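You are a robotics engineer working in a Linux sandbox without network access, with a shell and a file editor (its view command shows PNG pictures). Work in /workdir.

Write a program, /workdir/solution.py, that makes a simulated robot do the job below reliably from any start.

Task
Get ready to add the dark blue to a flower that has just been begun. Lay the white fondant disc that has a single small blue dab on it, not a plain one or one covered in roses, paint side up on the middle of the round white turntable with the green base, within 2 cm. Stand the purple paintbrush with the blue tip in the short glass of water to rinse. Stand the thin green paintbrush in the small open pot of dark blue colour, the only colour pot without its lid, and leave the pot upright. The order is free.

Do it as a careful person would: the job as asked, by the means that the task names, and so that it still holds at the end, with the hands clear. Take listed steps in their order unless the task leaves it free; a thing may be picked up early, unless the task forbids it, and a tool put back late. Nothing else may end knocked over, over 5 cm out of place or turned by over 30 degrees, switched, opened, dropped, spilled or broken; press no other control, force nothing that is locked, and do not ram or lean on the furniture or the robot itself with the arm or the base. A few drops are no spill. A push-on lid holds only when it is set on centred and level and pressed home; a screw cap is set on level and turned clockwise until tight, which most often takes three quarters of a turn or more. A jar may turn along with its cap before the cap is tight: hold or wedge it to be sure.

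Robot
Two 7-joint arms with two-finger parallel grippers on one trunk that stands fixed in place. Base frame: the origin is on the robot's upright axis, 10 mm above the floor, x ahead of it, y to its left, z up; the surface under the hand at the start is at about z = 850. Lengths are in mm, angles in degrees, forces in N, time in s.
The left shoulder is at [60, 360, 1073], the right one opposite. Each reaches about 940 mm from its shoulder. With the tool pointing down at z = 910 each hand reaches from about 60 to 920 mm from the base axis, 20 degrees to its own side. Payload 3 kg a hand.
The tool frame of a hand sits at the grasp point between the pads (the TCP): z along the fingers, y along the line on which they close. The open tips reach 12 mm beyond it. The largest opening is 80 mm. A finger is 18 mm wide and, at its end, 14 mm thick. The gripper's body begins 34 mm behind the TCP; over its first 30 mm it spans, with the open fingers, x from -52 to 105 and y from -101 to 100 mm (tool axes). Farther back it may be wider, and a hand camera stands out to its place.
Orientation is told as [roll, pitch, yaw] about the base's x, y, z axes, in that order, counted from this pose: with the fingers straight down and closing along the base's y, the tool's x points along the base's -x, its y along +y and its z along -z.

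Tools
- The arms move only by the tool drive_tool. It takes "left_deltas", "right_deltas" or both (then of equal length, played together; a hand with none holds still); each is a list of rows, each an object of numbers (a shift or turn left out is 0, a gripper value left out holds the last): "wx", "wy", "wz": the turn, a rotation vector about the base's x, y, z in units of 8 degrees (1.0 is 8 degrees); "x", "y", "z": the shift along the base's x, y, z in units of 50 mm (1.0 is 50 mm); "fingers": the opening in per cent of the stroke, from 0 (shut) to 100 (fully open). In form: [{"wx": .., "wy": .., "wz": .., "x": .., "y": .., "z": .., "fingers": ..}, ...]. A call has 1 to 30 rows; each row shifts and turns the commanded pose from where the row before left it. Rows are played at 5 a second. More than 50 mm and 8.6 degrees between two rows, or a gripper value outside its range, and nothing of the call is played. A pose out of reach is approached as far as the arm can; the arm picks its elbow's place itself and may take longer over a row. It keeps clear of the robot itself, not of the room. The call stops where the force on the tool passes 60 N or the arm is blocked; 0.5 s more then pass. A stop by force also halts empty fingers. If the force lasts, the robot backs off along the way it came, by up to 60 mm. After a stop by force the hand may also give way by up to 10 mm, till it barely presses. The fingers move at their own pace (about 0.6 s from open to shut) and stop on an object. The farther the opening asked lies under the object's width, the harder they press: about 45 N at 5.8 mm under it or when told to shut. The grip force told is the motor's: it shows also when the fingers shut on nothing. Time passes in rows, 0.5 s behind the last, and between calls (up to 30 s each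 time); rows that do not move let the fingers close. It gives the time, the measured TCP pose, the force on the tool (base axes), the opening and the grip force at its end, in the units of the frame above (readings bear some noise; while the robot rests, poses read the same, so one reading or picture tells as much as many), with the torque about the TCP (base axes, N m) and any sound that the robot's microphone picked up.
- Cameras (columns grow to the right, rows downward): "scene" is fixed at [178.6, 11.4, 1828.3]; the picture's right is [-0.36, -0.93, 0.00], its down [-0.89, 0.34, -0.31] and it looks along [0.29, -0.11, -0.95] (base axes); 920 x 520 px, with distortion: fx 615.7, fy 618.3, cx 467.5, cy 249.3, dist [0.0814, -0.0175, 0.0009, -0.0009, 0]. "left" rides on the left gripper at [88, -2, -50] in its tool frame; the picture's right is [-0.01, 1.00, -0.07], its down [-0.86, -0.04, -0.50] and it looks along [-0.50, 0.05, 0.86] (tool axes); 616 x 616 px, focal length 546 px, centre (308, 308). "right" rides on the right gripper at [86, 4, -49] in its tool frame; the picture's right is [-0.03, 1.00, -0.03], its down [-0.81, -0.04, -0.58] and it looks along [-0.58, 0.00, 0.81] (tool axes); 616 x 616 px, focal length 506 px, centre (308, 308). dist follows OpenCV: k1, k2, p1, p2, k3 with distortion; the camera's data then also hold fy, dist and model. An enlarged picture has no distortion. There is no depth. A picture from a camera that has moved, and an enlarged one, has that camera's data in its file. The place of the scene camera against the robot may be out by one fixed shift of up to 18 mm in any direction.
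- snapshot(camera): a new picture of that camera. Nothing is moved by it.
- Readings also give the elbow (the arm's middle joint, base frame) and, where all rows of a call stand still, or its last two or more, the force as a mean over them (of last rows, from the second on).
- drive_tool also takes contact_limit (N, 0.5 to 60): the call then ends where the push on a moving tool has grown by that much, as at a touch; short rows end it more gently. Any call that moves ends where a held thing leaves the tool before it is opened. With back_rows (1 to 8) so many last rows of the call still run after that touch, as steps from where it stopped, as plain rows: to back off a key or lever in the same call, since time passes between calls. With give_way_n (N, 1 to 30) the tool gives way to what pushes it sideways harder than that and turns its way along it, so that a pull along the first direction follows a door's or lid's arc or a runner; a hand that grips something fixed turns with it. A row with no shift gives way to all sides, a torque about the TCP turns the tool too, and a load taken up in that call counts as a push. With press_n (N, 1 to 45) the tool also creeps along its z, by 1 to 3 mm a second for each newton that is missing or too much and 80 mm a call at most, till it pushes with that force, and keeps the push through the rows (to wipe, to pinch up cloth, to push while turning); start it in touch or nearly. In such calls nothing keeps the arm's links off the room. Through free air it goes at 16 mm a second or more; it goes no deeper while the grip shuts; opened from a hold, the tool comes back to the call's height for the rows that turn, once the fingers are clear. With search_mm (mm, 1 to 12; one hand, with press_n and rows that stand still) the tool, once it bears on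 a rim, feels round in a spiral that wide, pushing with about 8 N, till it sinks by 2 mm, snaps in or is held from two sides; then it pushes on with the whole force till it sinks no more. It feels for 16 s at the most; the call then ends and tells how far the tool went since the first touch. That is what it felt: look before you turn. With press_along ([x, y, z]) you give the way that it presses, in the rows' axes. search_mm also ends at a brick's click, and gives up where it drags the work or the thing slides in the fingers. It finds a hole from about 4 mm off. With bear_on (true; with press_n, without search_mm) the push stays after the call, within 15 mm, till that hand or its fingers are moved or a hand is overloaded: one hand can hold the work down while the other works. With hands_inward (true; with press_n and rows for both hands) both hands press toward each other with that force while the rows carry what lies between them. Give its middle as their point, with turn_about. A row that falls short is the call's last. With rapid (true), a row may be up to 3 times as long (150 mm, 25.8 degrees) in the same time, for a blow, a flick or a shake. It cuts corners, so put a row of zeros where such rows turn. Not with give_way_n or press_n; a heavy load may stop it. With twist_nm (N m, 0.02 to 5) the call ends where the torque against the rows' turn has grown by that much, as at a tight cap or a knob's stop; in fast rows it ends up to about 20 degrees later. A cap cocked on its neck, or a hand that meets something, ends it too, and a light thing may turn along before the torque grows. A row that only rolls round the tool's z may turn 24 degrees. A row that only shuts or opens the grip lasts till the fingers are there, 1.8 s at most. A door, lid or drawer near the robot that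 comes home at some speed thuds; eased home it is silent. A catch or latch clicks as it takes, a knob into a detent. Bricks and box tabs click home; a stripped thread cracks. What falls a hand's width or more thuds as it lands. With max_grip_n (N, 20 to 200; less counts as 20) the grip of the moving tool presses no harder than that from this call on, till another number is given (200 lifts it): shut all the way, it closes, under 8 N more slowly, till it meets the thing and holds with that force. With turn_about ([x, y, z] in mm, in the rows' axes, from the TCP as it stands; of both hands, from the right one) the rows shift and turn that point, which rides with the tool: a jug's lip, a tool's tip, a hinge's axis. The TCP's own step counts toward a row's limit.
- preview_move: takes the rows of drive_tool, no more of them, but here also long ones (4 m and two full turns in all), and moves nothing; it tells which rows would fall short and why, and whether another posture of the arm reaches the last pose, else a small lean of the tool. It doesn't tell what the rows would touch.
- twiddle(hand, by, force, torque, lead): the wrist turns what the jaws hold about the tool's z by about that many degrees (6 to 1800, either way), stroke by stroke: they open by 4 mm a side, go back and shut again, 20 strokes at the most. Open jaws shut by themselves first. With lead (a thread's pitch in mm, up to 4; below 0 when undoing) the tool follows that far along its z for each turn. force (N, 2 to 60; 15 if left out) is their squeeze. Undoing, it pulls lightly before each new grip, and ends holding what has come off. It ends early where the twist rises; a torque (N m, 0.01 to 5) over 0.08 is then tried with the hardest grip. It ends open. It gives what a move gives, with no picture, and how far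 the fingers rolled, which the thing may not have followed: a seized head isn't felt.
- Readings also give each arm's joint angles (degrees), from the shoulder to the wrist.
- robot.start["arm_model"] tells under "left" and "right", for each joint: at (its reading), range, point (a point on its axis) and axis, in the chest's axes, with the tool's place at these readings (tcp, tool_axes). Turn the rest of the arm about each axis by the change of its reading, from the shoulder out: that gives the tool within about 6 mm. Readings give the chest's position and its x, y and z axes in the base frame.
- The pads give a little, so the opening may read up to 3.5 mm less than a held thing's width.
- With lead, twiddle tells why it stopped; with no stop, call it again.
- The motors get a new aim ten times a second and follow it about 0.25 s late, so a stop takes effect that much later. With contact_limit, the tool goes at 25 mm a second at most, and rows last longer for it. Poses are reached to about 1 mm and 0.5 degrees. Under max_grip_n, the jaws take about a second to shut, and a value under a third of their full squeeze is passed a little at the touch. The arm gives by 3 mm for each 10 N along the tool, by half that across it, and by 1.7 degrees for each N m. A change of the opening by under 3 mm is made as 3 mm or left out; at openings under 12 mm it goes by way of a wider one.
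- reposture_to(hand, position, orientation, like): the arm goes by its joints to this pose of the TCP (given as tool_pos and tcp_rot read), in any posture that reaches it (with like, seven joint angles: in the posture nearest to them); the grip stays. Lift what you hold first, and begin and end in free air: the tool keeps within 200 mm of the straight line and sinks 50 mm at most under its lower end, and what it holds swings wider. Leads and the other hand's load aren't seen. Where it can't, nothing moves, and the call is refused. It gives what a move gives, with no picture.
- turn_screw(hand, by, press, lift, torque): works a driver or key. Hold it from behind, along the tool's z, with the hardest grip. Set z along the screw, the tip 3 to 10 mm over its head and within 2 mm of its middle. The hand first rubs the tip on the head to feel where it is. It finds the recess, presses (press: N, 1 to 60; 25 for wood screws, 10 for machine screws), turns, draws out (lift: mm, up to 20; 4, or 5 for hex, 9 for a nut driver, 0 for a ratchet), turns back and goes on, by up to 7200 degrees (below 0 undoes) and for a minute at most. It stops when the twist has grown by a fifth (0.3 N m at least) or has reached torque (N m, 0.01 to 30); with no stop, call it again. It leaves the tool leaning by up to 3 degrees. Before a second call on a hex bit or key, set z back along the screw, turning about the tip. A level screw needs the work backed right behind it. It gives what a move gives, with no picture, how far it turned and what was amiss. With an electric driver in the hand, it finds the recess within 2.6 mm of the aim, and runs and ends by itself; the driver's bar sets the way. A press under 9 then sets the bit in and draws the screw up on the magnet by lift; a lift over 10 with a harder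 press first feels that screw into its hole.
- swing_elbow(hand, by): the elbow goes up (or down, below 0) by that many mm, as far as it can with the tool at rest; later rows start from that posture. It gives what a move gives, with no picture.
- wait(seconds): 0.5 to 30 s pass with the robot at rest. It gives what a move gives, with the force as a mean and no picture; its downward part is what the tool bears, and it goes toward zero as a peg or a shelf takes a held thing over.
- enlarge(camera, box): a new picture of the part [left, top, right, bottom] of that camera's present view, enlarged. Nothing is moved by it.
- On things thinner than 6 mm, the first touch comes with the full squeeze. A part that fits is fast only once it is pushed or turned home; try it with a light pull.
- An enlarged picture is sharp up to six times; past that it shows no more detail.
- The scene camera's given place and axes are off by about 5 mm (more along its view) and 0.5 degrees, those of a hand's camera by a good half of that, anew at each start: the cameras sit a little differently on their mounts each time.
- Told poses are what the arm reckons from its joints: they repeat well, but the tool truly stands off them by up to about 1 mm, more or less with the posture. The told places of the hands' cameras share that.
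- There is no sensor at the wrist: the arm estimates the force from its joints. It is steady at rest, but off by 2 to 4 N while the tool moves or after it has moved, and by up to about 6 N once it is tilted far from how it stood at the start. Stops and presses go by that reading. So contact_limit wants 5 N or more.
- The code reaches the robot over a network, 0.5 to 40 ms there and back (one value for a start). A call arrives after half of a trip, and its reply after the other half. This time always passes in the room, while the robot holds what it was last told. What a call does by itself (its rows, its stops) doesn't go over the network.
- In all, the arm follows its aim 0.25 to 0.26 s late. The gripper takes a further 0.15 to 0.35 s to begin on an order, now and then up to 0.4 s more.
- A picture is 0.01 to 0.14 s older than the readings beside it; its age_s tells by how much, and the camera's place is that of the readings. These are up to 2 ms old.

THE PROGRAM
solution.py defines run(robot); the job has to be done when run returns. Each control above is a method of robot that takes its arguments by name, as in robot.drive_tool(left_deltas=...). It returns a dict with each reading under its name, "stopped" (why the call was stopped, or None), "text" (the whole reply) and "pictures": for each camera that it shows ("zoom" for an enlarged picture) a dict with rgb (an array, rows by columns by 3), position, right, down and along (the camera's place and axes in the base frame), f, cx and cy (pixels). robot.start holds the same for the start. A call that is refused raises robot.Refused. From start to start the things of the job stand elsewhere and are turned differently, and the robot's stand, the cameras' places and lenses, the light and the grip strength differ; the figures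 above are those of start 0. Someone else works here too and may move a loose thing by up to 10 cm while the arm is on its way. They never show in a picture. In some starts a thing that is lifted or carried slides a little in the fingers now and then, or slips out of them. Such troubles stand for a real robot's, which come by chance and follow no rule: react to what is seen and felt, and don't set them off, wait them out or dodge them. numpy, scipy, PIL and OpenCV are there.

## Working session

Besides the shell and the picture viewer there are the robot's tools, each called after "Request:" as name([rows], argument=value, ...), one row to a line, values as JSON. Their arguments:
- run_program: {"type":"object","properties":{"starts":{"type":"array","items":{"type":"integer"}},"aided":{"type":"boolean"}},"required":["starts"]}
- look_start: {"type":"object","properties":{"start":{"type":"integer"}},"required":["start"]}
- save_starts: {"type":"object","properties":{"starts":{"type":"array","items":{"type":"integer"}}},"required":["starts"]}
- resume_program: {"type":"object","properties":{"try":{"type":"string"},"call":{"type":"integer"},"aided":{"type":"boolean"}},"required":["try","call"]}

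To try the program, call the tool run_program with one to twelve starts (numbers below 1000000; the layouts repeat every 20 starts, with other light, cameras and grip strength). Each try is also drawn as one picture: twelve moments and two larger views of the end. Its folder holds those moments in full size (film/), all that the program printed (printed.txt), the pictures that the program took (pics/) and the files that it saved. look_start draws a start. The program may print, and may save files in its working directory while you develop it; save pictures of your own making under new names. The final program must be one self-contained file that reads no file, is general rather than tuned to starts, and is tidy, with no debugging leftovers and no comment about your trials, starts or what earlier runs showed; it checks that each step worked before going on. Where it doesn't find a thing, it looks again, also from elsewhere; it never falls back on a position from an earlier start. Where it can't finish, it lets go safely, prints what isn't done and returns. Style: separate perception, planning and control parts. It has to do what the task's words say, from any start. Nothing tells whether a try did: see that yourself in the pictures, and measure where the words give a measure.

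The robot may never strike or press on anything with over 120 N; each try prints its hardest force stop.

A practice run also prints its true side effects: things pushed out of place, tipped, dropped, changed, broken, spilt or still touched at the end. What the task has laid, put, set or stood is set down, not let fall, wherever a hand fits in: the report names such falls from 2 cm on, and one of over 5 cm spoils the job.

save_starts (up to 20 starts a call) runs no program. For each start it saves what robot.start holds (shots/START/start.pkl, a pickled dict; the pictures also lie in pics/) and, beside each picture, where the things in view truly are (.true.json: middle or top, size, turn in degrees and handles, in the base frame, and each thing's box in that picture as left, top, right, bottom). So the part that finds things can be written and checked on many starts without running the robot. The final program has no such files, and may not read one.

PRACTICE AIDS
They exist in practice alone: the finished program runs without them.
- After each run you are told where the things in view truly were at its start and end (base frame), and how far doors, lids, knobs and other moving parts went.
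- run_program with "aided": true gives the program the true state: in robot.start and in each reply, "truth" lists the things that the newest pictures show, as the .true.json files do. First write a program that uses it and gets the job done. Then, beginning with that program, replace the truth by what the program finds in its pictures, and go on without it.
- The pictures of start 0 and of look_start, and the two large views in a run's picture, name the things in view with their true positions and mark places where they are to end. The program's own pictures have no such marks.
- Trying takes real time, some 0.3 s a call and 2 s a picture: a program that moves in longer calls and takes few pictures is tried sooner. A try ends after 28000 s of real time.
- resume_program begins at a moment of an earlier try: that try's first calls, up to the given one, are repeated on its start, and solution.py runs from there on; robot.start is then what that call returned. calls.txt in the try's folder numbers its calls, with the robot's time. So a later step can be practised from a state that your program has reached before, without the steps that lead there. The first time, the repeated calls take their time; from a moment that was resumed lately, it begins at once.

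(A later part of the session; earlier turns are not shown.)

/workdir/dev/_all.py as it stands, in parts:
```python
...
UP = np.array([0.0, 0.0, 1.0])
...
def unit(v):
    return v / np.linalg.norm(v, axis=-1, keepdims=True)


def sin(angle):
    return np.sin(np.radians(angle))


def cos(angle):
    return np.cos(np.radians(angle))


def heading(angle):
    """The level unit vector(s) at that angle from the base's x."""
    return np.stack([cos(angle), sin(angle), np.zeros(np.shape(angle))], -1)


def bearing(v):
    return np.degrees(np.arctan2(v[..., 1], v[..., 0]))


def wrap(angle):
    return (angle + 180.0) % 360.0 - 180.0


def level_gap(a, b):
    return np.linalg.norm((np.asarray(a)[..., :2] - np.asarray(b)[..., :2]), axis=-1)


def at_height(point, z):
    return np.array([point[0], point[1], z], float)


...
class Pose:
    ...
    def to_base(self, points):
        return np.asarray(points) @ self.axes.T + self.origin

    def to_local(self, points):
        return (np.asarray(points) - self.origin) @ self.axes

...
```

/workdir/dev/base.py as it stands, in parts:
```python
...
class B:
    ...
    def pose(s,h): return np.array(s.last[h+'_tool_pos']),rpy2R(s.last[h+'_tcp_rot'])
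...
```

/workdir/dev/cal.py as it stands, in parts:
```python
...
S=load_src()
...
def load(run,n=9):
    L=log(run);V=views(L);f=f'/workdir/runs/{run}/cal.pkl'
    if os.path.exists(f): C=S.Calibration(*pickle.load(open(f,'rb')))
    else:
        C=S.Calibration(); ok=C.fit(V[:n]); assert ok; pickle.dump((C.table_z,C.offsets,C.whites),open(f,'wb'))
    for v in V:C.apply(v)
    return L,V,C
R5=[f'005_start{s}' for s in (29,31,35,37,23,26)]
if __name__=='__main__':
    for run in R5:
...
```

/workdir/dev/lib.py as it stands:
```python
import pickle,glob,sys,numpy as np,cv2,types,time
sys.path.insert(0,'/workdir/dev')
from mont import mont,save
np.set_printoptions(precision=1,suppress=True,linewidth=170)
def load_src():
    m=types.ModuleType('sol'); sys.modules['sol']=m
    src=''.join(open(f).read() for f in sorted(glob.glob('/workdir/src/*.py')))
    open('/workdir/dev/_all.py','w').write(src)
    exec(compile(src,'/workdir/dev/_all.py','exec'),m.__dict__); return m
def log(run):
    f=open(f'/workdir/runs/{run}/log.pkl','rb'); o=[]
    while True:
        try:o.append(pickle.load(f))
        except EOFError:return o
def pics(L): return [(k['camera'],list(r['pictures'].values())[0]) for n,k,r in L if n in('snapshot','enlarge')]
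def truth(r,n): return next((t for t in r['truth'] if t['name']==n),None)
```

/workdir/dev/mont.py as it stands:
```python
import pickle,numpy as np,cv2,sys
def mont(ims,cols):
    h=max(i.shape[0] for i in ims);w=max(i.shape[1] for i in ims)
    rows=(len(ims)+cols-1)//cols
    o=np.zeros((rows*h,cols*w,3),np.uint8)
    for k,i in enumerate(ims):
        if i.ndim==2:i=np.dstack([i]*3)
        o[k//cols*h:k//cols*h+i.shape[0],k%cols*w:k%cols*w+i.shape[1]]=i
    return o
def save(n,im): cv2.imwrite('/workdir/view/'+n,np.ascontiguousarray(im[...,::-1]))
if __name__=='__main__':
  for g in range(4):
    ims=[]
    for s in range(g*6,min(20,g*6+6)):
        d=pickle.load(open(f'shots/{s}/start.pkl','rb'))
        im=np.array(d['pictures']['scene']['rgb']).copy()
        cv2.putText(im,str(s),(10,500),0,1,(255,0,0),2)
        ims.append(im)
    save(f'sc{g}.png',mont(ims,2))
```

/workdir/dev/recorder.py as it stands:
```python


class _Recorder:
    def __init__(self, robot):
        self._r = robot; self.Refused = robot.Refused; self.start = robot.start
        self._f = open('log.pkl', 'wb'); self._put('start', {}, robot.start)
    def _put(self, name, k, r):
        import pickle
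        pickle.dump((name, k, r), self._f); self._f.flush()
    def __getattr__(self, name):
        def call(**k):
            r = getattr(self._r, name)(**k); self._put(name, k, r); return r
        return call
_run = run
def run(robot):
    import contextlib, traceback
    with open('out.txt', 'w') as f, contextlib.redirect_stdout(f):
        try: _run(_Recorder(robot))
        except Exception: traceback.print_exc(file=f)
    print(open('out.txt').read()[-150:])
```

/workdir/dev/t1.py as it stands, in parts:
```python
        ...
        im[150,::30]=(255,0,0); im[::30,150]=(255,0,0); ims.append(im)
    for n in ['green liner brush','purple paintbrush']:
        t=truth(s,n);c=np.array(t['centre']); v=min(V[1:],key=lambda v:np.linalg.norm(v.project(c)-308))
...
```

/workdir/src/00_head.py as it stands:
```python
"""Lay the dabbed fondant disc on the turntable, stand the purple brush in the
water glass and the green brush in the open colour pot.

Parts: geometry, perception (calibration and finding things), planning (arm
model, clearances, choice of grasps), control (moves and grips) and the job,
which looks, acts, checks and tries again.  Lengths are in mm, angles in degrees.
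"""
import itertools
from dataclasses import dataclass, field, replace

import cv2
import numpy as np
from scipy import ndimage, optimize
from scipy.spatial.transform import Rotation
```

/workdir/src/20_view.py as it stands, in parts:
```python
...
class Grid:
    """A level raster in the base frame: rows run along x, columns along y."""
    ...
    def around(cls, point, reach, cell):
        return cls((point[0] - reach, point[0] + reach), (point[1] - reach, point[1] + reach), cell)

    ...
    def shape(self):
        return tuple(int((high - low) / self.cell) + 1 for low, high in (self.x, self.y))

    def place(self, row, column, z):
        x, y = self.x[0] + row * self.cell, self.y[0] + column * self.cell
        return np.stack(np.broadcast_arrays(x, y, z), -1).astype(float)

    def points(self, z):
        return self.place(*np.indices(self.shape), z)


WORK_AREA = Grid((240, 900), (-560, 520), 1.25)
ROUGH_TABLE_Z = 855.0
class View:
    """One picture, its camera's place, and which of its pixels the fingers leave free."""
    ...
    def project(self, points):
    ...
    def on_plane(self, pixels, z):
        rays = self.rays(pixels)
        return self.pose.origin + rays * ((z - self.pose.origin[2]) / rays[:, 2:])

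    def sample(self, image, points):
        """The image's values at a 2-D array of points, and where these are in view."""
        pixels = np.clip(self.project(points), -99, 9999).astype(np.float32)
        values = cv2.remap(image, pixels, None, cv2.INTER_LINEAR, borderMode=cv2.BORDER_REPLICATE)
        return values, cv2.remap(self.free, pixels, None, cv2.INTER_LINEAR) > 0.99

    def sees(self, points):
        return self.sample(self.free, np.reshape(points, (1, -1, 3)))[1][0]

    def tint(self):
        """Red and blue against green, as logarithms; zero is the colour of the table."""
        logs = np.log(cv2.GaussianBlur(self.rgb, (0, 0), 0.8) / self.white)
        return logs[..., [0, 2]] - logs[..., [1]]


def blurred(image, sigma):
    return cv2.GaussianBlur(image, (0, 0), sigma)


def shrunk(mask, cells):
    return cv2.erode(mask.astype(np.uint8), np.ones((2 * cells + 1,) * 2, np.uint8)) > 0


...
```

View /workdir/view/h.png

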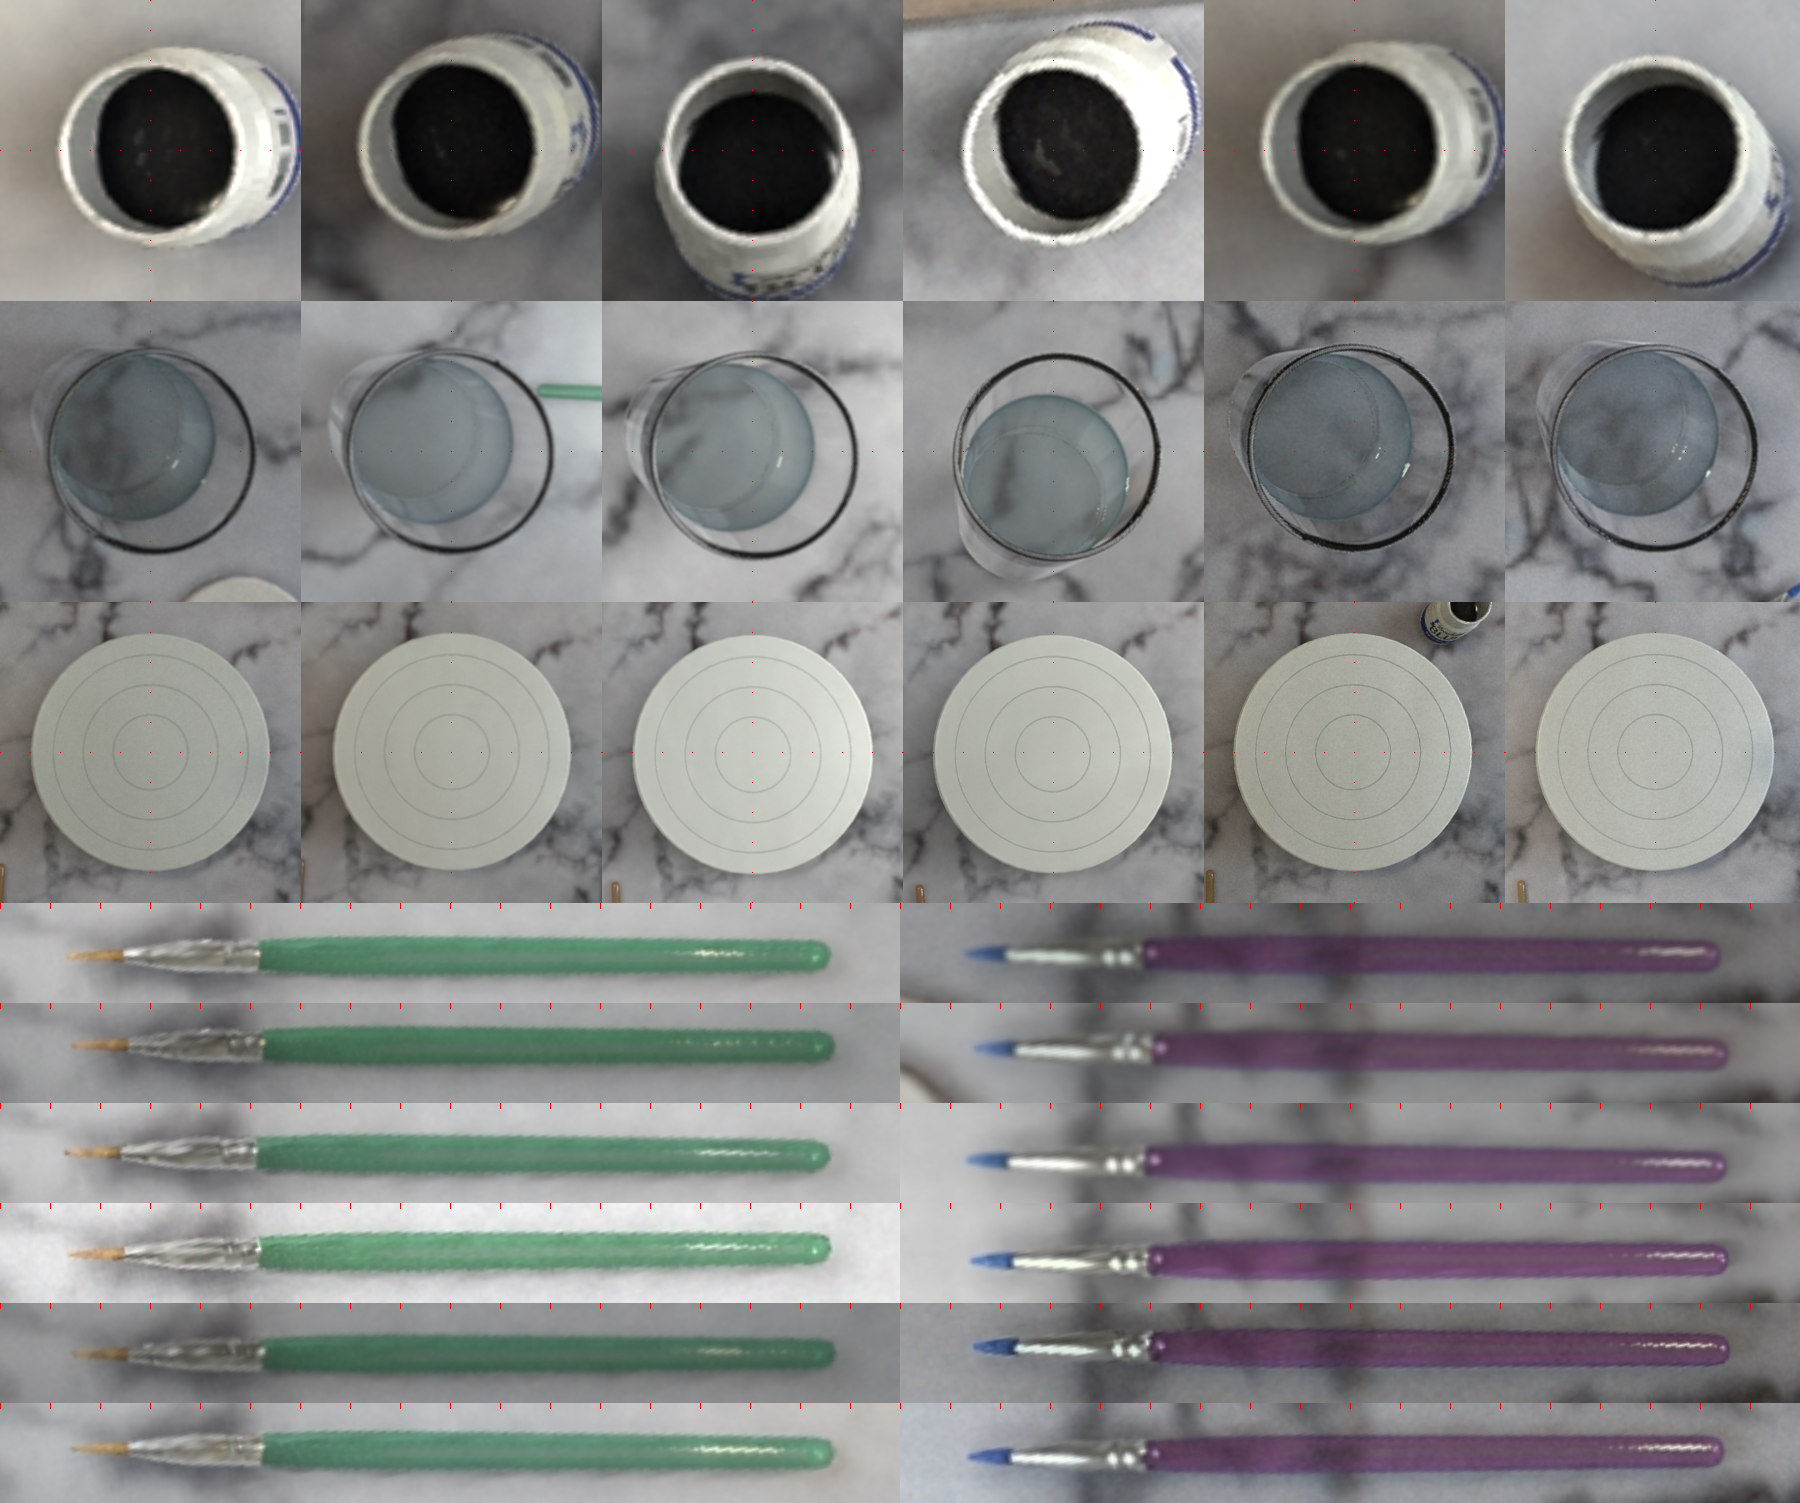

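```bash
cd /workdir
cd dev; cat > t2.py <<'E'
from cal import *
from scipy import optimize,ndimage
D=[]
for run in R5:
    L,V,C=load(run); s=L[0][2]
    c=np.array(truth(s,'gel colour pot')['centre']);lv=[]
    for v in V[1:]:
        g=S.Grid.around(c,20,.25); im,ok=v.sample(v.rgb.mean(2),g.points(C.table_z+36))
        if not ok.all():continue
        rr=S.level_gap(g.points(0),c); lo=np.percentile(im[rr<13],8); hi=np.median(im[(rr>13.5)&(rr<15)]); 
        lab,n=ndimage.label(im<np.sqrt(lo*hi)); k=np.bincount(lab[(rr<13)&(lab>0)]).argmax()
        ct=max(cv2.findContours((lab==k).astype(np.uint8),0,1)[0],key=len)[:,0]
        P=g.place(ct[:,1],ct[:,0],C.table_z+36); D.append((P-S.at_height(c,C.table_z),v.pose.origin-S.at_height(c,C.table_z)))
        o=D[-1][1]; lv.append((int(lo),int(hi),int(np.degrees(np.arctan2(np.hypot(*o[:2]),o[2]-36))),int((lab==k).sum()/16)))
    print(lv)
    o=[]
    for n,h,r0,r1 in [('water glass',45,0,25),('turntable plate',50,42,74),('paint palette',12,42,74),('part-painted topper',4,0,30)]:
        c=np.array(next(truth(r,n) for _,_,r in L if truth(r,n))['centre']); T=[]
        for v in V[1:]:
            g=S.Grid.around(c,r1+5,1); P=g.points(C.table_z+h); rr=S.level_gap(P,c); m=(rr>=r0)&(rr<r1)
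            t,ok=v.sample(v.tint(),P); l,_=v.sample(v.light,P)
            if ok[m].mean()<.7: continue
            T.append(np.r_[np.median(t[m&ok],0),np.percentile(np.abs(S.blurred(l,1.5)-S.blurred(l,4))[m&ok],80)*10])
        T=np.array(T)*100;o.append(f'{n[:4]} {T.min(0).round().astype(int)}{T.max(0).round().astype(int)}')
    print('    ',*o)
def res(x):
    o=[]
    for P,cam in D:
        Q=cam+(P-cam)*((x[2]-cam[2])/(36-cam[2]))
        o.append(np.maximum(np.hypot(*P[:,:2].T)-x[0],np.hypot(*Q[:,:2].T)-x[1]))
    return np.concatenate(o)
r=optimize.least_squares(res,[13.7,15,18],loss='cauchy');print(r.x,np.median(abs(r.fun)))
E
python3 t2.py; python3 -c "
from lib import *
ims=[]
for s in [12,14,17,11]:
    d=pickle.load(open(f'../runs/003_start1/snap{s:02d}.pkl','rb'))
    if 'scene' in d['pictures']: d=pickle.load(open(f'../runs/003_start1/snap{s+1:02d}.pkl','rb'))
    ims.append(cv2.resize(list(d['pictures'].values())[0]['rgb'],(400,400),interpolation=cv2.INTER_AREA))
save('h.png',mont(ims,4))"
```

```text
[(13, 181, 19, 461), (10, 168, 19, 455), (11, 154, 17, 434)]
     wate [-7 -1 34][ -4   3 106] turn [-2 -6 13][-1 -6 14] pain [-4  1 66][-2  5 99] part [ 0 -7 23][ 2 -3 34]
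[(26, 132, 54, 114), (13, 138, 28, 371), (8, 141, 18, 455), (7, 134, 18, 462), (14, 157, 24, 379), (11, 142, 28, 343), (13, 147, 12, 466), (16, 162, 23, 388), (11, 160, 25, 430), (12, 157, 31, 395)]
     wate [-6  1 21][-3  2 96] turn [-1 -6 14][ 0 -6 15] pain [-3  2 69][ -1   4 102] part [ 0 -6 22][ 3 -4 38]
[(18, 188, 27, 389), (24, 179, 43, 240), (15, 171, 32, 382), (13, 172, 3, 527), (11, 167, 18, 463), (9, 160, 18, 465), (17, 142, 46, 213), (11, 139, 35, 322), (15, 172, 7, 490), (12, 163, 13, 477), (11, 133, 21, 433)]
     wate [-5  0 30][ -4   1 109] turn [-2 -5 11][-1 -4 15] pain [-3  2 73][ -3   2 104] part [ 1 -5 26][ 1 -4 32]
[(17, 201, 9, 516), (19, 196, 37, 333), (17, 212, 19, 455), (14, 213, 19, 453)]
     wate [-5 -1 32][-3  1 99] turn [-2 -5 13][-1 -5 15] pain [-3  2 79][ -2   2 122] part [ 0 -5 20][ 1 -3 31]
[(14, 135, 31, 359), (10, 146, 18, 456), (8, 133, 19, 447), (10, 156, 3, 531), (10, 147, 31, 382), (9, 147, 14, 484), (11, 154, 26, 216)]
     wate [-7 -2 20][ -4   3 131] turn [ -1 -10  11][ 2 -6 17] pain [-5  1 68][ -2   6 128] part [-1 -6 25][ 2 -2 33]
[(17, 182, 29, 361), (14, 189, 17, 459), (12, 166, 13, 490), (20, 193, 30, 375), (15, 194, 19, 449), (11, 185, 18, 456), (17, 147, 41, 323)]
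     wate [-7 -4 28][ -1   7 121] turn [ -2 -10  11][ 2 -4 16] pain [-2  2 62][-2  2 76] part [-2 -7 20][ 2  0 32]
[13.1 14.2 23.2] 0.5021304958265898
```

View /workdir/view/h.png

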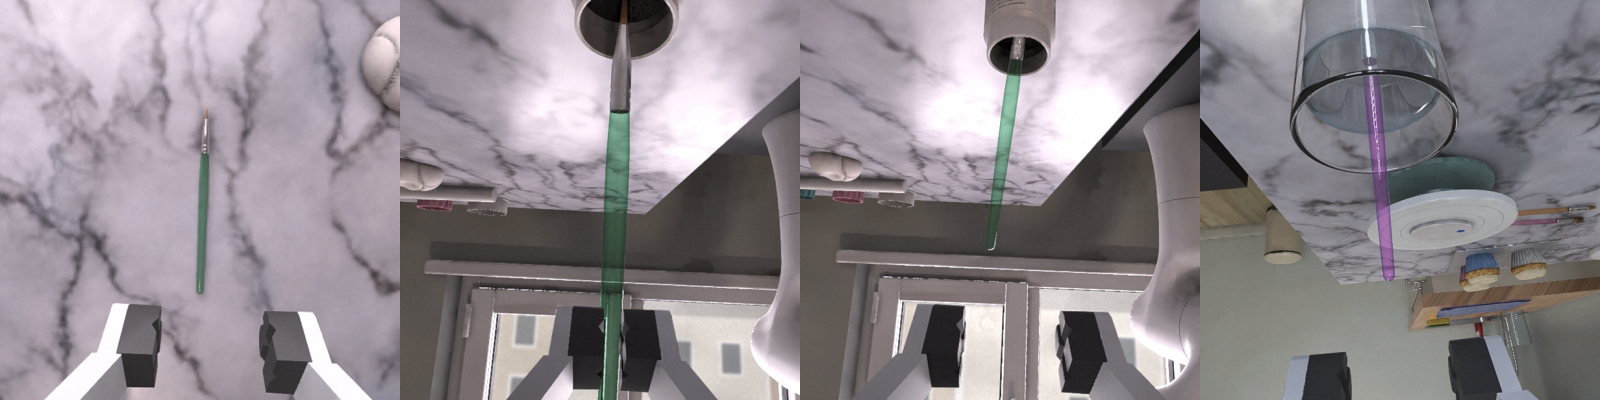

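```bash
cd /workdir; python3 - <<'E'
p='src/20_view.py';s=open(p).read()
s=s.replace("Grid((240, 900), (-560, 520), 1.25)","Grid((210, 930), (-580, 540), 1.25)")
s=s.replace('''    def tint(self):
''','''    def footprint(self, z, cell):
        """The part of the work area at that height which this view takes in."""
        spots = replace(WORK_AREA, cell=20).points(z).reshape(-1, 3)
        spots = spots[self.sees(spots)]
        if not len(spots):
            return Grid.around(self.pose.origin, 100, cell)
        low, high = spots.min(0) - 40, spots.max(0) + 40
        return Grid((low[0], high[0]), (low[1], high[1]), cell)

    def pixel_size(self, point):
        return self.pose.to_local(point)[2] / self.focal[0]

    @cached_property
    def tint(self):
''')
open(p,'w').write(s)
p='src/00_head.py';s=open(p).read()
s=s.replace("replace\n","replace\nfrom functools import cached_property\n")
open(p,'w').write(s)
E
cat > src/15_things.py <<'E'

# =============================================================================
# The things of the job
# =============================================================================

@dataclass(frozen=True)
class RoundKind:
    name: str
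    radius: float        # of the circle that shows at its top
    height: float
    girth: float         # its largest radius
    floor: float = 0.0   # of a vessel: the height of its bottom inside


@dataclass(frozen=True)
class BrushKind:
    name: str
    hue: float           # the direction of the handle's tint (see View.tint)
    bristle_hue: float
    head: float          # the length of ferrule and bristles
    handle: float = 114.5


BLUE, ORANGE = 142.0, -58.0
DISC = RoundKind("dabbed disc", 34.5, 4.0, 35.5)
PLAIN_DISC = replace(DISC, name="other disc")
TURNTABLE = RoundKind("turntable", 79.0, 50.0, 80.0)
GLASS = RoundKind("water glass", 33.7, 80.0, 35.5, floor=8.0)
POT = RoundKind("open colour pot", 13.5, 36.0, 18.0, floor=3.0)
PURPLE_BRUSH = BrushKind("purple brush", 43.0, BLUE, 35.0)
GREEN_BRUSH = BrushKind("green brush", -154.0, ORANGE, 38.0)
OTHER_BRUSHES = (BrushKind("pink brush", 18.0, ORANGE, 44.0), BrushKind("orange brush", ORANGE, ORANGE, 40.0))
BRUSH_RADIUS = 3.7


@dataclass
class Round:
    """A round thing, told by the middle of its top."""
    kind: RoundKind
    centre: np.ndarray
    score: float = 1.0

    def same_as(self, other, within):
        return level_gap(self.centre, other.centre) < within


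@dataclass
class Brush:
    """A brush, told by its collar (where handle and ferrule meet) and the way to its tip."""
    kind: BrushKind
    collar: np.ndarray
    way: np.ndarray
    score: float = 1.0

    def point(self, from_tip):
        return self.collar + np.multiply.outer(self.kind.head - np.asarray(from_tip), self.way)

    @property
    def length(self):
        return self.kind.head + self.kind.handle

    @property
    def tip(self):
        return self.point(0)

    @property
    def centre(self):
        return self.point(self.length / 2)

    def carried(self, pose):
        return replace(self, collar=pose.to_base(self.collar), way=pose.axes @ self.way)

    def same_as(self, other, within):
        return level_gap(self.centre, other.centre) < within and self.way @ other.way > 0.9

E
cat > src/30_find.py <<'E'

# =============================================================================
# Perception: finding things
# =============================================================================

def colour_strength(tint, hue):
    """How strongly each pixel shows that hue."""
    along = tint[..., 0] * float(cos(hue)) + tint[..., 1] * float(sin(hue))
    aside = tint[..., 1] * float(cos(hue)) - tint[..., 0] * float(sin(hue))
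    return along - np.abs(aside)


def best_peaks(score, spacing, least, count):
    rows, columns = np.nonzero((score == ndimage.maximum_filter(score, spacing)) & (score > least))
    order = np.argsort(-score[rows, columns])[:count]
    return list(zip(rows[order], columns[order]))


def correlate(image, kernel):
    return cv2.filter2D(image.astype(np.float32), -1, kernel.astype(np.float32), borderType=cv2.BORDER_CONSTANT)


def ring_points(centre, radii, count=120):
    """Points on level circles, as an array of angles by radii."""
    return centre + heading(np.arange(count) * 360 / count)[:, None] * np.reshape(radii, (-1, 1))


def ring_candidates(view, kind, table_z, count):
    """Places round which edges run in a circle of this kind's size, at this kind's height."""
    z = table_z + kind.height
    grid = view.footprint(z, 1.25)
    light, seen = view.sample(blurred(view.light, 0.8), grid.points(z))
    seen = shrunk(seen, 2)
    along_x, along_y = np.gradient(light - blurred(light, 4))
    slope = (along_x + 1j * along_y) * seen
    edges = slope ** 2 / (np.abs(slope) ** 2 + 0.02 ** 2)
    steps = np.arange(-int(kind.radius / grid.cell) - 6, int(kind.radius / grid.cell) + 7) * grid.cell
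    spokes = steps[:, None] + 1j * steps
    ring = np.exp(-0.5 * ((np.abs(spokes) - kind.radius) / (0.6 + 0.015 * kind.radius)) ** 2)
    ring /= ring.sum()
    wanted = ring * np.exp(2j * np.angle(spokes))
    score = correlate(edges.real, wanted.real) + correlate(edges.imag, wanted.imag)
    score /= np.maximum(correlate(seen, ring), 0.6)
    return [grid.place(*peak, z) for peak in best_peaks(score, 15, 0.1, count)]


def fit_ring(view, kind, centre, reach=3.0, least_seen=0.55):
    """The kind's circle near a guess.  Its score is the share of it, in view, that shows clearly."""
    step, band = 0.2, 6.0
    radii = np.arange(max(1.0, kind.radius - band - reach), kind.radius + band + reach, step)
    light, seen = view.sample(view.light, ring_points(centre, radii, 480))
    light = light.reshape(120, 4, -1).mean(1)
    seen = ndimage.minimum_filter1d(seen.reshape(120, 4, -1).all(1), 7, axis=1)
    sigma = max(0.3, 0.8 * view.pixel_size(centre)) / step
    if kind is GLASS:
        response = ndimage.gaussian_filter1d(light - light.mean(), max(sigma, 0.9 / step), axis=1, order=2)
    else:
        response = ndimage.gaussian_filter1d(light, sigma, axis=1, order=1)
        response = response if kind is POT else np.maximum(-response, 0.7 * response)
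    usable = seen[:, np.abs(radii - kind.radius) < 1.5].all(1)
    if usable.mean() < least_seen:
        return None
    response = (np.maximum(response, 0) * seen)[usable]
    response /= response.max(1, keepdims=True) + 1e-9
    spokes = heading((np.arange(120)[usable] + 0.375) * 3)[:, :2]

    def trace(circles):
        """Where each spoke meets each circle (shift in x, shift in y, radius)."""
        along = circles[..., :2] @ spokes.T
        aside = (circles[..., :2] ** 2).sum(-1, keepdims=True) - along ** 2
        return along + np.sqrt(np.maximum(circles[..., 2:] ** 2 - aside, 0))

    tolerance = 1.8 if kind.radius > 30 else 1.0
    shifts = np.arange(-reach, reach + 0.1, 0.5)
    circles = np.array(list(itertools.product(shifts, shifts, kind.radius * np.linspace(0.95, 1.05, 9))))
    columns = np.clip(np.rint((trace(circles) - radii[0]) / step).astype(int), 0, len(radii) - 1)
    votes = ndimage.gaussian_filter1d(response ** 2, 0.4 * tolerance / step, axis=1)
    circle = circles[votes[np.arange(len(spokes)), columns].sum(1).argmax()]
    near = response * (np.abs(radii - trace(circle)[:, None]) < tolerance)
    edge, clear = radii[near.argmax(1)], near.max(1) > 0.9
    circle = optimize.least_squares(lambda c: np.r_[(trace(c) - edge)[clear], 2 * (c[2] - kind.radius)], circle).x
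    return Round(kind, centre + [circle[0], circle[1], 0], clear.mean())


def surface(view, centre, radii):
    """The usual tint of a round patch, and how mottled it is."""
    grid = Grid.around(centre, radii[1] + 6, 1.0)
    points = grid.points(centre[2])
    tint, seen = view.sample(view.tint, points)
    light = view.sample(view.light, points)[0]
    inside = shrunk(seen, 3) & (radii[0] <= level_gap(points, centre)) & (level_gap(points, centre) < radii[1])
    if inside.sum() < 50:
        return np.zeros(2), np.inf
    return np.median(tint[inside], 0), np.median(np.abs(blurred(light, 1.5) - blurred(light, 4))[inside])


def clear_rings(view, kind, table_z, count):
    rings = [fit_ring(view, kind, centre) for centre in ring_candidates(view, kind, table_z, count)]
    return [ring for ring in rings if ring and ring.score > 0.6]


def find_turntables(view, table_z):
    return [ring for ring in clear_rings(view, TURNTABLE, table_z, 3)
            if surface(view, ring.centre, (42, 72))[1] < 0.012]


def find_glasses(view, table_z):
    """Dark rims with bluish water under them."""
    found = []
    for ring in clear_rings(view, GLASS, table_z, 4):
        red, blue = surface(view, ring.centre - 0.45 * GLASS.height * UP, (0, 25))[0]
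        if 0.015 < blue - red < 0.25 and ring.score > 0.68:
            found.append(ring)
    return found


def has_single_dab(view, centre):
    """Whether the disc there bears one small blue spot and no other colour."""
    grid = Grid.around(centre, DISC.radius, 0.5)
    points = grid.points(centre[2])
    tint, seen = view.sample(view.tint, points)
    inside = seen & (level_gap(points, centre) < DISC.radius - 3)
    tint = (tint - np.median(tint[inside], 0)) * inside[..., None]
    labels, _ = ndimage.label(colour_strength(tint, BLUE) > 0.2)
    dab = np.bincount(labels.ravel(), minlength=2)[1:].max() * grid.cell ** 2
    coloured = (np.linalg.norm(tint, axis=2) > 0.3).sum() * grid.cell ** 2
    return 25 < dab < 170 and coloured < 1.3 * dab + 15


def find_discs(view, table_z):
    """Smooth white discs lying at that height, the dabbed one and others."""
    found = []
    for ring in clear_rings(view, DISC, table_z, 8):
        (red, blue), mottle = surface(view, ring.centre, (0, 26))
        if mottle < 0.013 and -0.01 < red - blue < 0.2:
            found.append(ring if has_single_dab(view, ring.centre) else replace(ring, kind=PLAIN_DISC))
    return found


def fit_pot(view, centre):
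    """The pot's mouth from the outline of the dark colour, which lies some way down in it."""
    colour_depth, colour_radius, mouth_radius = 13.0, 14.2, 13.1
    grid = Grid.around(centre, 24, 0.4)
    points = grid.points(centre[2])
    light, seen = view.sample(view.light, points)
    distance = level_gap(points, centre)
    dark, bright = np.percentile(light[distance < 8], 30), np.percentile(light[np.abs(distance - 15) < 2], 60)
    labels, _ = ndimage.label(light < (dark + bright) / 2)
    blob = labels == 1 + np.bincount(labels[distance < 8], minlength=2)[1:].argmax()
    if bright - dark < 1.2 or not seen[distance < 17].all() or not 150 < blob.sum() * grid.cell ** 2 < 680:
        return None
    outline = max(cv2.findContours(blob.astype(np.uint8), cv2.RETR_EXTERNAL, cv2.CHAIN_APPROX_NONE)[0], key=len)
    at_mouth = grid.place(outline[:, 0, 1], outline[:, 0, 0], centre[2])
    at_colour = view.on_plane(view.project(at_mouth), centre[2] - colour_depth)
    fit = optimize.least_squares(
        lambda c: np.maximum(level_gap(at_mouth, c) - mouth_radius, level_gap(at_colour, c) - colour_radius),
        (at_mouth.mean(0) + at_colour.mean(0))[:2] / 2, loss="cauchy")
    return Round(POT, at_height(fit.x, centre[2]), np.mean(np.abs(fit.fun) < 1.6))


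def find_pots(view, table_z):
    """Near-black spots in a white ring."""
    z = table_z + POT.height
    grid = view.footprint(z, 1.25)
    light, seen = view.sample(view.light, grid.points(z))
    spot = cv2.getStructuringElement(cv2.MORPH_ELLIPSE, (25, 25))
    hollow = blurred(cv2.morphologyEx(light, cv2.MORPH_BLACKHAT, spot) * seen, 4)
    pots = [fit_pot(view, grid.place(*peak, z)) for peak in best_peaks(hollow, 21, 0.8, 4)]
    return [pot for pot in pots if pot and pot.score > 0.7]


def strip(view, image, origin, way, across, along, aside):
    """The image straightened along a line: rows run along it, columns across."""
    return view.sample(image, origin + along[:, None, None] * way + aside[:, None] * across)


def read_brush(view, kind, middle, way):
    """The brush that lies near a level line, if there is one, with the end that bears the bristles."""
    along, aside = np.arange(-130, 130, 0.5), np.arange(-9, 9.1, 0.5)
    core, flank = np.abs(aside) < 2.6, np.abs(aside) > 5.4
    for _ in range(3):
        across = np.cross(UP, way)
        tint, seen = strip(view, view.tint, middle, way, across, along, aside)
        tint = tint - ndimage.uniform_filter1d(np.median(tint[:, flank], 1, keepdims=True), 15, axis=0)
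        colour = np.maximum(colour_strength(tint, kind.hue), 0) * seen
        profile = colour[:, core].mean(1)
        least = max(0.06, 0.45 * np.percentile(profile, 75))
        runs, count = ndimage.label(ndimage.binary_closing(ndimage.median_filter(profile, 5) > least, np.ones(20)))
        if not count:
            return None
        handle = runs == 1 + np.bincount(runs)[1:].argmax()
        ends = along[handle][[0, -1]]
        if np.ptp(ends) < 30:
            return None
        weights = colour[handle] ** 2 + 1e-9
        slope, offset = np.polyfit(along[handle], weights @ aside / weights.sum(1), 1, w=profile[handle] + 1e-3)
        middle = middle + ends.mean() * way + (offset + slope * ends.mean()) * across
        way = unit(way + slope * across)
    hue = bearing(np.median(tint[handle][:, core], (0, 1)))
    if abs(np.ptp(ends) / kind.handle - 1) > 0.09 or abs(wrap(hue - kind.hue)) > 18:
        return None
    light = strip(view, view.light, middle, way, across, along, aside)[0]
    detail = np.abs(light - ndimage.gaussian_filter1d(light, 3, axis=1))[:, np.abs(aside) < 4].mean(1)
    bristle = ndimage.uniform_filter1d(colour_strength(tint, kind.bristle_hue), 8, axis=0)
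    bristle = bristle[:, core].max(1) - np.maximum(bristle[:, flank].max(1), 0)
    signs = []
    for beyond in (ends[0] - along, along - ends[1]):
        ferrule, tuft = (4 < beyond) & (beyond < 22), np.abs(beyond - kind.head + 6) < 5
        if not seen[(0 < beyond) & (beyond < 6)][:, core].all():
            return None
        in_view = seen[tuft][:, core].all()
        signs.append(in_view * (min(bristle[tuft].max(), 0.3) + min(2 * detail[ferrule].mean(), 0.1)))
    if max(signs) < 0.16 or np.ptp(signs) < 0.07:
        return None
    way = way if signs[1] > signs[0] else -way
    return Brush(kind, middle + way * np.ptp(ends) / 2, way, min(1.0, np.ptp(signs) / 0.3))


def find_brushes(view, kind, table_z):
    """Brushes of that kind lying flat at that height."""
    z = table_z + BRUSH_RADIUS
    grid = view.footprint(z, 1.0)
    tint, seen = view.sample(view.tint, grid.points(z))
    colour = blurred(colour_strength(tint, kind.hue), 1)
    thin = cv2.morphologyEx(colour, cv2.MORPH_TOPHAT, np.ones((15, 15), np.uint8))
    labels, _ = ndimage.label(seen & (thin > 0.12) & (colour > 0.08))
    areas = np.bincount(labels.ravel())[1:]
    found = []
    for label in 1 + np.argsort(-areas)[:min(8, (areas > 120).sum())]:
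        points = grid.place(*np.nonzero(labels == label), z)
        spread, ways = np.linalg.eigh(np.cov(points.T))
        if spread[2] > 8 ** 2 and spread[1] < 6 ** 2:
            brush = read_brush(view, kind, points.mean(0), ways[:, 2])
            if brush and not any(brush.same_as(other, 10) for other in found):
                found.append(brush)
    return found


def find(view, kind, table_z):
    """All things of a kind in one view, the clearest first."""
    if isinstance(kind, BrushKind):
        found = find_brushes(view, kind, table_z)
    else:
        finders = {DISC: find_discs, PLAIN_DISC: find_discs, TURNTABLE: find_turntables,
                   GLASS: find_glasses, POT: find_pots}
        found = [thing for thing in finders[kind](view, table_z) if thing.kind is kind]
    return sorted(found, key=lambda thing: -thing.score)


def find_in_all(views, kind, table_z):
    """All things of a kind in several views, each from its best view; the best attested first."""
    sightings = [(thing.score / np.sqrt(view.pixel_size(thing.centre)), thing)
                 for view in views for thing in find(view, kind, table_z)]
    groups = []
    for weight, thing in sorted(sightings, key=lambda sighting: -sighting[0]):
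        group = next((group for group in groups if group.same_as(thing, 8)), None)
        if group:
            group.score += weight
        else:
            groups.append(replace(thing, score=weight))
    return sorted(groups, key=lambda thing: -thing.score)


def relief(views, table_z):
    """Points on whatever rises from the table, and points of bare table, by where views agree."""
    grid = replace(WORK_AREA, cell=2.0)
    heights = np.r_[0, 4, np.arange(8, 90, 3)]
    smooth = [blurred(view.light, 0.9) for view in views]
    agreement = []
    for height in heights:
        points = grid.points(table_z + height)
        total, squares, count = (np.zeros(grid.shape, np.float32) for _ in range(3))
        for view, image in zip(views, smooth):
            light, seen = view.sample(image, points)
            seen = shrunk(seen, 3)
            detail = light - blurred(light, 2)
            detail *= seen / np.sqrt(blurred(detail ** 2, 3) + 0.008 ** 2)
            total, squares, count = total + detail, squares + detail ** 2, count + seen
        agreement.append(blurred(total ** 2 - squares, 3) / (blurred(count * (count - 1), 3) + 1.5))
    agreement = np.array(agreement)
    best, top = agreement.max(0), heights[agreement.argmax(0)]
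    raised = shrunk((best > 0.45) & (best > agreement[:2].max(0) + 0.2), 1)
    bare = (blurred(agreement[0], 5) > 0.35) & ~raised
    sparse = np.zeros(grid.shape, bool)
    sparse[::3, ::3] = True
    tops = grid.place(*np.indices(grid.shape), table_z + ndimage.median_filter(top, 3))
    return tops[raised & sparse], grid.points(table_z)[bare & sparse]

E
cd dev; cat > t3.py <<'E'
from cal import *
NAMES={S.DISC:'part-painted topper',S.TURNTABLE:'turntable plate',S.GLASS:'water glass',S.POT:'gel colour pot',S.PURPLE_BRUSH:'purple paintbrush',S.GREEN_BRUSH:'green liner brush',S.PLAIN_DISC:'plain topper'}
if __name__=='__main__':
  for run in R5:
    L,V,C=load(run); print(run)
    for k,n in NAMES.items():
        c=np.array(next(truth(r,n) for _,_,r in L if truth(r,n))['centre']); o=[];t0=time.time()
        for v in V:
            F=S.find(v,k,C.table_z); e=[S.level_gap(f.centre,c) for f in F]
            good=[f'{x:.1f}/{f.score*10:.0f}' for x,f in zip(e,F) if x<8]; bad=[f'!{f.centre[:2].round()}{f.score:.2f}' for x,f in zip(e,F) if x>=8 and k is not S.PLAIN_DISC]
            top=S.at_height(c,C.table_z+getattr(k,'height',4))
            vis=v.sees(S.ring_points(top,[getattr(k,'radius',60)],12)).all()
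            o.append((good[0] if good else 'MISS' if vis else '-')+''.join(bad))
        print(' ',n[:5],f'{time.time()-t0:.1f}s',*o)
E
python3 t3.py
```

```text
005_start29
  part- 1.9s 1.2/10 1.5/10 1.4/10 1.1/10 0.9/10 - - - 0.7/10 2.0/10 1.4/10 1.2/10 1.3/10 0.8/9 1.1/10 1.2/10 -
  turnt 1.0s 1.4/10 - - - - - - - 0.7/10 1.1/10 3.7/9 - - - - - 0.1/10
  water 1.0s 0.8/10 - 0.8/10 - 1.1/9 - - - 0.7/10 0.9/10 1.3/10 0.5/9 - - 0.2/10 0.9/10 -
  gel c 0.5s 0.4/9 - - - - - 0.4/10 0.3/9 0.6/9 - - - - - - - MISS
  purpl 0.8s MISS - 3.9/10 - 2.1/10 - - - 0.9/8 MISS 0.5/7 2.0/10 - 1.1/10 MISS - -
  green 0.7s MISS 0.8/10 0.4/10 0.5/10 - 0.7/10 - - - MISS - - - - - - -
  plain 1.6s 1.1/10 2.8/10 1.1/9 1.1/10 0.9/10 - - - 0.7/10 1.6/10 1.1/10 1.2/10 1.1/9 0.8/10 0.8/10 0.4/10 -
005_start31
  part- 1.9s 2.3/10 2.9/10 3.0/10 2.3/10 2.4/10 - 1.9/10 1.7/10 2.5/10 2.1/10 1.9/10 2.6/10 1.3/10 1.7/9 2.3/10 1.9/10 -
  turnt 1.1s 2.6/10 - - - - - - - 2.0/10 0.8/10 4.7/9 - - - - - 0.6/10
  water 1.1s 1.2/9 1.1/10 0.6/10 0.8/10 0.6/10 - - - 2.0/10 1.9/10 - 1.0/10 1.7/10 - 0.8/10 1.1/10 -
  gel c 0.6s 0.8/10 - MISS - 1.3/10 - 0.8/10 1.1/10 0.5/10 1.2/9 1.9/10 0.5/10 0.8/8 1.4/7 - - -
  purpl 0.7s 1.6/8 - 4.3/9 - 2.6/10 - 2.4/10 0.9/10 1.5/5 MISS 2.6/7 MISS - 0.7/10 - - -
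  green 0.8s 1.5/6 1.6/9 2.5/10 1.9/8 1.7/6 2.1/10 - - - MISS - MISS - - MISS MISS -
  plain 2.0s 2.0/10 - 2.0/9 - 1.9/9 - 1.7/9 0.7/10 2.0/10 1.8/10 1.1/10 2.4/10 0.5/9 0.8/10 - - -
005_start35
  part- 1.9s 0.5/10 0.8/10 0.7/10 0.3/10 0.2/10 - - - - MISS - 0.9/10 - 2.0/10 - -
  turnt 1.0s 1.7/10 - 0.9/8 - 1.8/9 - - - 0.5/10 1.8/10 2.4/10 - - - - 1.6/10
  water 1.0s 0.7/10 1.7/10 1.1/10 1.0/9 0.7/10 - 0.9/10 0.8/9 - - - 1.6/10 - 1.4/10 2.0/7 -
  gel c 0.5s 0.4/10 0.3/10 0.5/8 0.2/8 0.2/10 - 0.2/10 0.6/9 0.4/10 1.0/9 2.2/9 1.5/10 - 2.1/10 1.3/9 -
  purpl 0.6s 0.9/6 - - MISS 2.1/10 - - - - 3.0/6 2.7/10 3.8/10 2.3/10 - - -
  green 0.6s MISS 1.4/6 MISS 1.6/6 - 0.2/10 - - - MISS - - - MISS - -
  plain 1.7s 1.4/10 - - 1.8/10 - - - - - 2.8/10 2.6/10 1.2/10 2.1/10 - - -
005_start37
  part- 1.9s 0.7/10 0.7/10 0.7/10 0.2/10 0.2/10 1.5/9 - - - MISS - - 2.0/10 - - - -
  turnt 1.1s 2.7/10 - 1.2/8 - 2.7/9 - - - 2.1/10 1.6/10 2.4/10 2.7/10 - - - - 1.3/10
  water 1.0s 1.5/9 - 1.0/10 - 1.3/10 - - - 1.6/10 1.5/10 1.5/9 - - - 1.2/9 2.4/10 -
  gel c 0.5s 0.4/7 0.8/10 0.8/8 - - - 0.8/10 0.9/8 - - - - - - - - -
  purpl 0.7s MISS 3.0/10 3.9/10 2.4/10 2.1/10 - - - - 1.8/5 2.6/10 2.1/10 - 1.4/10 - - -
  green 0.6s MISS 0.3/6 MISS 0.9/6 - 0.8/10 - - - - - - MISS - - - -
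  plain 1.7s 1.4/10 - 1.0/9 1.1/9 1.3/9 - - - - 1.3/10 - 1.2/10 - 1.7/10 - 2.8/9 -
005_start23
  part- 1.7s 1.3/10 1.5/10 1.1/10 0.7/10 1.1/10 0.8/9 - - - 1.6/9 - 1.4/10 0.9/10 - - - -
  turnt 0.9s 1.7/10 - -![ 491. -282.]0.77 - 5.1/8 - 1.5/8 - 0.6/10 0.7/10 0.7/10 - - - - - 1.1/10
  water 1.0s 1.7/10 - - - 0.5/9 - 1.2/9 1.2/9 1.7/10 1.4/9 - 0.5/9 - - 2.0/10 0.8/9 -
  gel c 0.5s 0.4/9 - - - 0.5/10 - 0.7/10 0.8/9 0.8/9 0.9/9 - - - - 1.2/10 MISS -
  purpl 0.7s 2.4/7 - 5.5/8 - 3.7/9 - - - 2.1/8 1.3/8 2.1/10 3.4/10 - 1.1/10 - - -
  green 0.7s 1.1/5 0.8/8 1.2/10 0.2/7 MISS 1.3/10 - - - - - MISS - - - - -
  plain 1.7s 1.6/10 - 1.3/8 1.6/10 1.3/9 - - - - 1.7/10 1.8/10 1.6/9 - 1.6/9 - - -
005_start26
  part- 1.7s 0.6/10 0.8/10 1.3/10 0.7/10 0.3/10 1.6/9 - 1.2/9 - MISS - 0.3/10 0.3/10 - - - -
  turnt 0.9s 1.9/10 - - - 3.6/10 - - - 1.7/10 1.1/10 1.5/10 - - - - - 0.5/10
  water 0.9s 1.9/9 - 0.9/10 - 1.8/10 - - - - 1.2/10 0.9/10 1.6/10 - - 1.4/10 0.1/9 -
  gel c 0.4s 0.3/9 0.3/10 0.3/10 0.2/10 - 0.5/10 0.5/10 0.8/9 - - - 1.1/8 - - - - -
  purpl 0.6s 1.4/6 - 4.2/10 - 2.9/10 - - - - - 0.1/10 - - 0.7/10 - - -
  green 0.5s 0.7/6 0.3/9 1.2/10 0.5/6 - 1.1/10 0.8/10 1.1/10 - - - - - - - - -
  plain 1.5s 1.1/10 - 0.6/10 0.8/10 - - - - - - - - - 1.2/9 1.3/10 0.7/10 -
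```

```bash
cd /workdir
cd dev; cat > t4.py <<'E'
from t3 import *
ims=[];br=[]
for run in R5:
    L,V,C=load(run)
    for k in (S.PURPLE_BRUSH,S.GREEN_BRUSH):
        t=truth(L[0][2],NAMES[k]);c=np.array(t['centre']);u=-S.heading(t['yaw']);w=np.cross(S.UP,u);o=[]
        for v in V:
            F=S.find(v,k,C.table_z)
            if F:o.append(f'{(F[0].centre-c)@u:.1f},{(F[0].centre-c)@w:.1f}'+('' if F[0].way@u>.99 else 'FLIP'))
            elif v.sees([c+80*u,c-80*u]).all():
                im=S.strip(v,v.rgb/v.white,c,u,w,np.arange(-90,90,.4),np.arange(-10,10,.4))[0]; br.append(np.clip(im,0,255).astype(np.uint8).transpose(1,0,2))
        print(k.name[:5],*o)
    if len(ims)<2:
        t0=time.time();top,bare=S.relief([V[i] for i in (0,1,2,3,4,8,9,10,11)],C.table_z);print(time.time()-t0,len(top))
        g=S.WORK_AREA;im=np.clip(V[0].sample(V[0].rgb,g.points(C.table_z))[0]*.7,0,255).astype(np.uint8)
        for p in bare: cv2.circle(im,(int((p[1]-g.y[0])/g.cell),int((p[0]-g.x[0])/g.cell)),0,(255,255,255),-1)
        for p in top:
            h=p[2]-C.table_z;cv2.circle(im,(int((p[1]-g.y[0])/g.cell),int((p[0]-g.x[0])/g.cell)),1,(0,0,255) if h<19 else (0,255,0) if h<33 else (255,255,0) if h<55 else (255,0,0),-1)
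        ims.append(im)
a=mont(ims,2);b=mont(br,4)
save('h.png',np.vstack([a,b[:,:a.shape[1]]]))
E
python3 t4.py
```

```text
purpl -3.9,0.3 -2.1,-0.2 -0.9,-0.1 -0.1,-0.5 -2.0,-0.2 1.1,-0.2
green 0.2,-0.7 -0.3,-0.2 -0.0,-0.5 -0.6,-0.4
2.8037564754486084 626
purpl -1.6,0.3 -4.3,0.1 -2.6,0.7 -2.3,0.4 -0.8,0.4 -1.5,0.3 -2.4,1.0 -0.6,0.4
green -0.8,1.3 -1.0,1.2 -2.2,1.3 -0.8,1.7 -1.1,1.2 -1.4,1.6
2.833667278289795 570
purpl -0.6,-0.7 -1.8,-1.2 -0.3,-3.0 1.2,-2.5 -3.3,-1.8 0.9,-2.1
green 1.3,0.2 1.5,0.5 0.1,-0.1
purpl -2.8,1.2 -3.6,1.4 -2.1,1.2 -1.9,0.9 -1.4,-1.2 0.2,-2.6 -1.9,0.9 0.1,-1.4
green 0.0,0.3 -0.5,0.7 -0.6,0.5
purpl -2.2,0.9 -5.4,1.2 -3.6,0.8 -2.0,0.7 -0.9,1.0 -1.6,1.4 -3.2,1.0 -0.1,1.1
green -1.0,-0.3 -0.8,-0.2 -1.2,0.1 -0.2,-0.2 -1.3,-0.1
purpl -1.4,0.2 -4.2,0.4 -2.9,0.2 -0.1,0.1 0.7,-0.1
green -0.6,0.3 -0.0,0.3 -1.1,0.4 -0.1,0.5 -1.0,0.5 -0.6,0.5 -0.7,0.9
```

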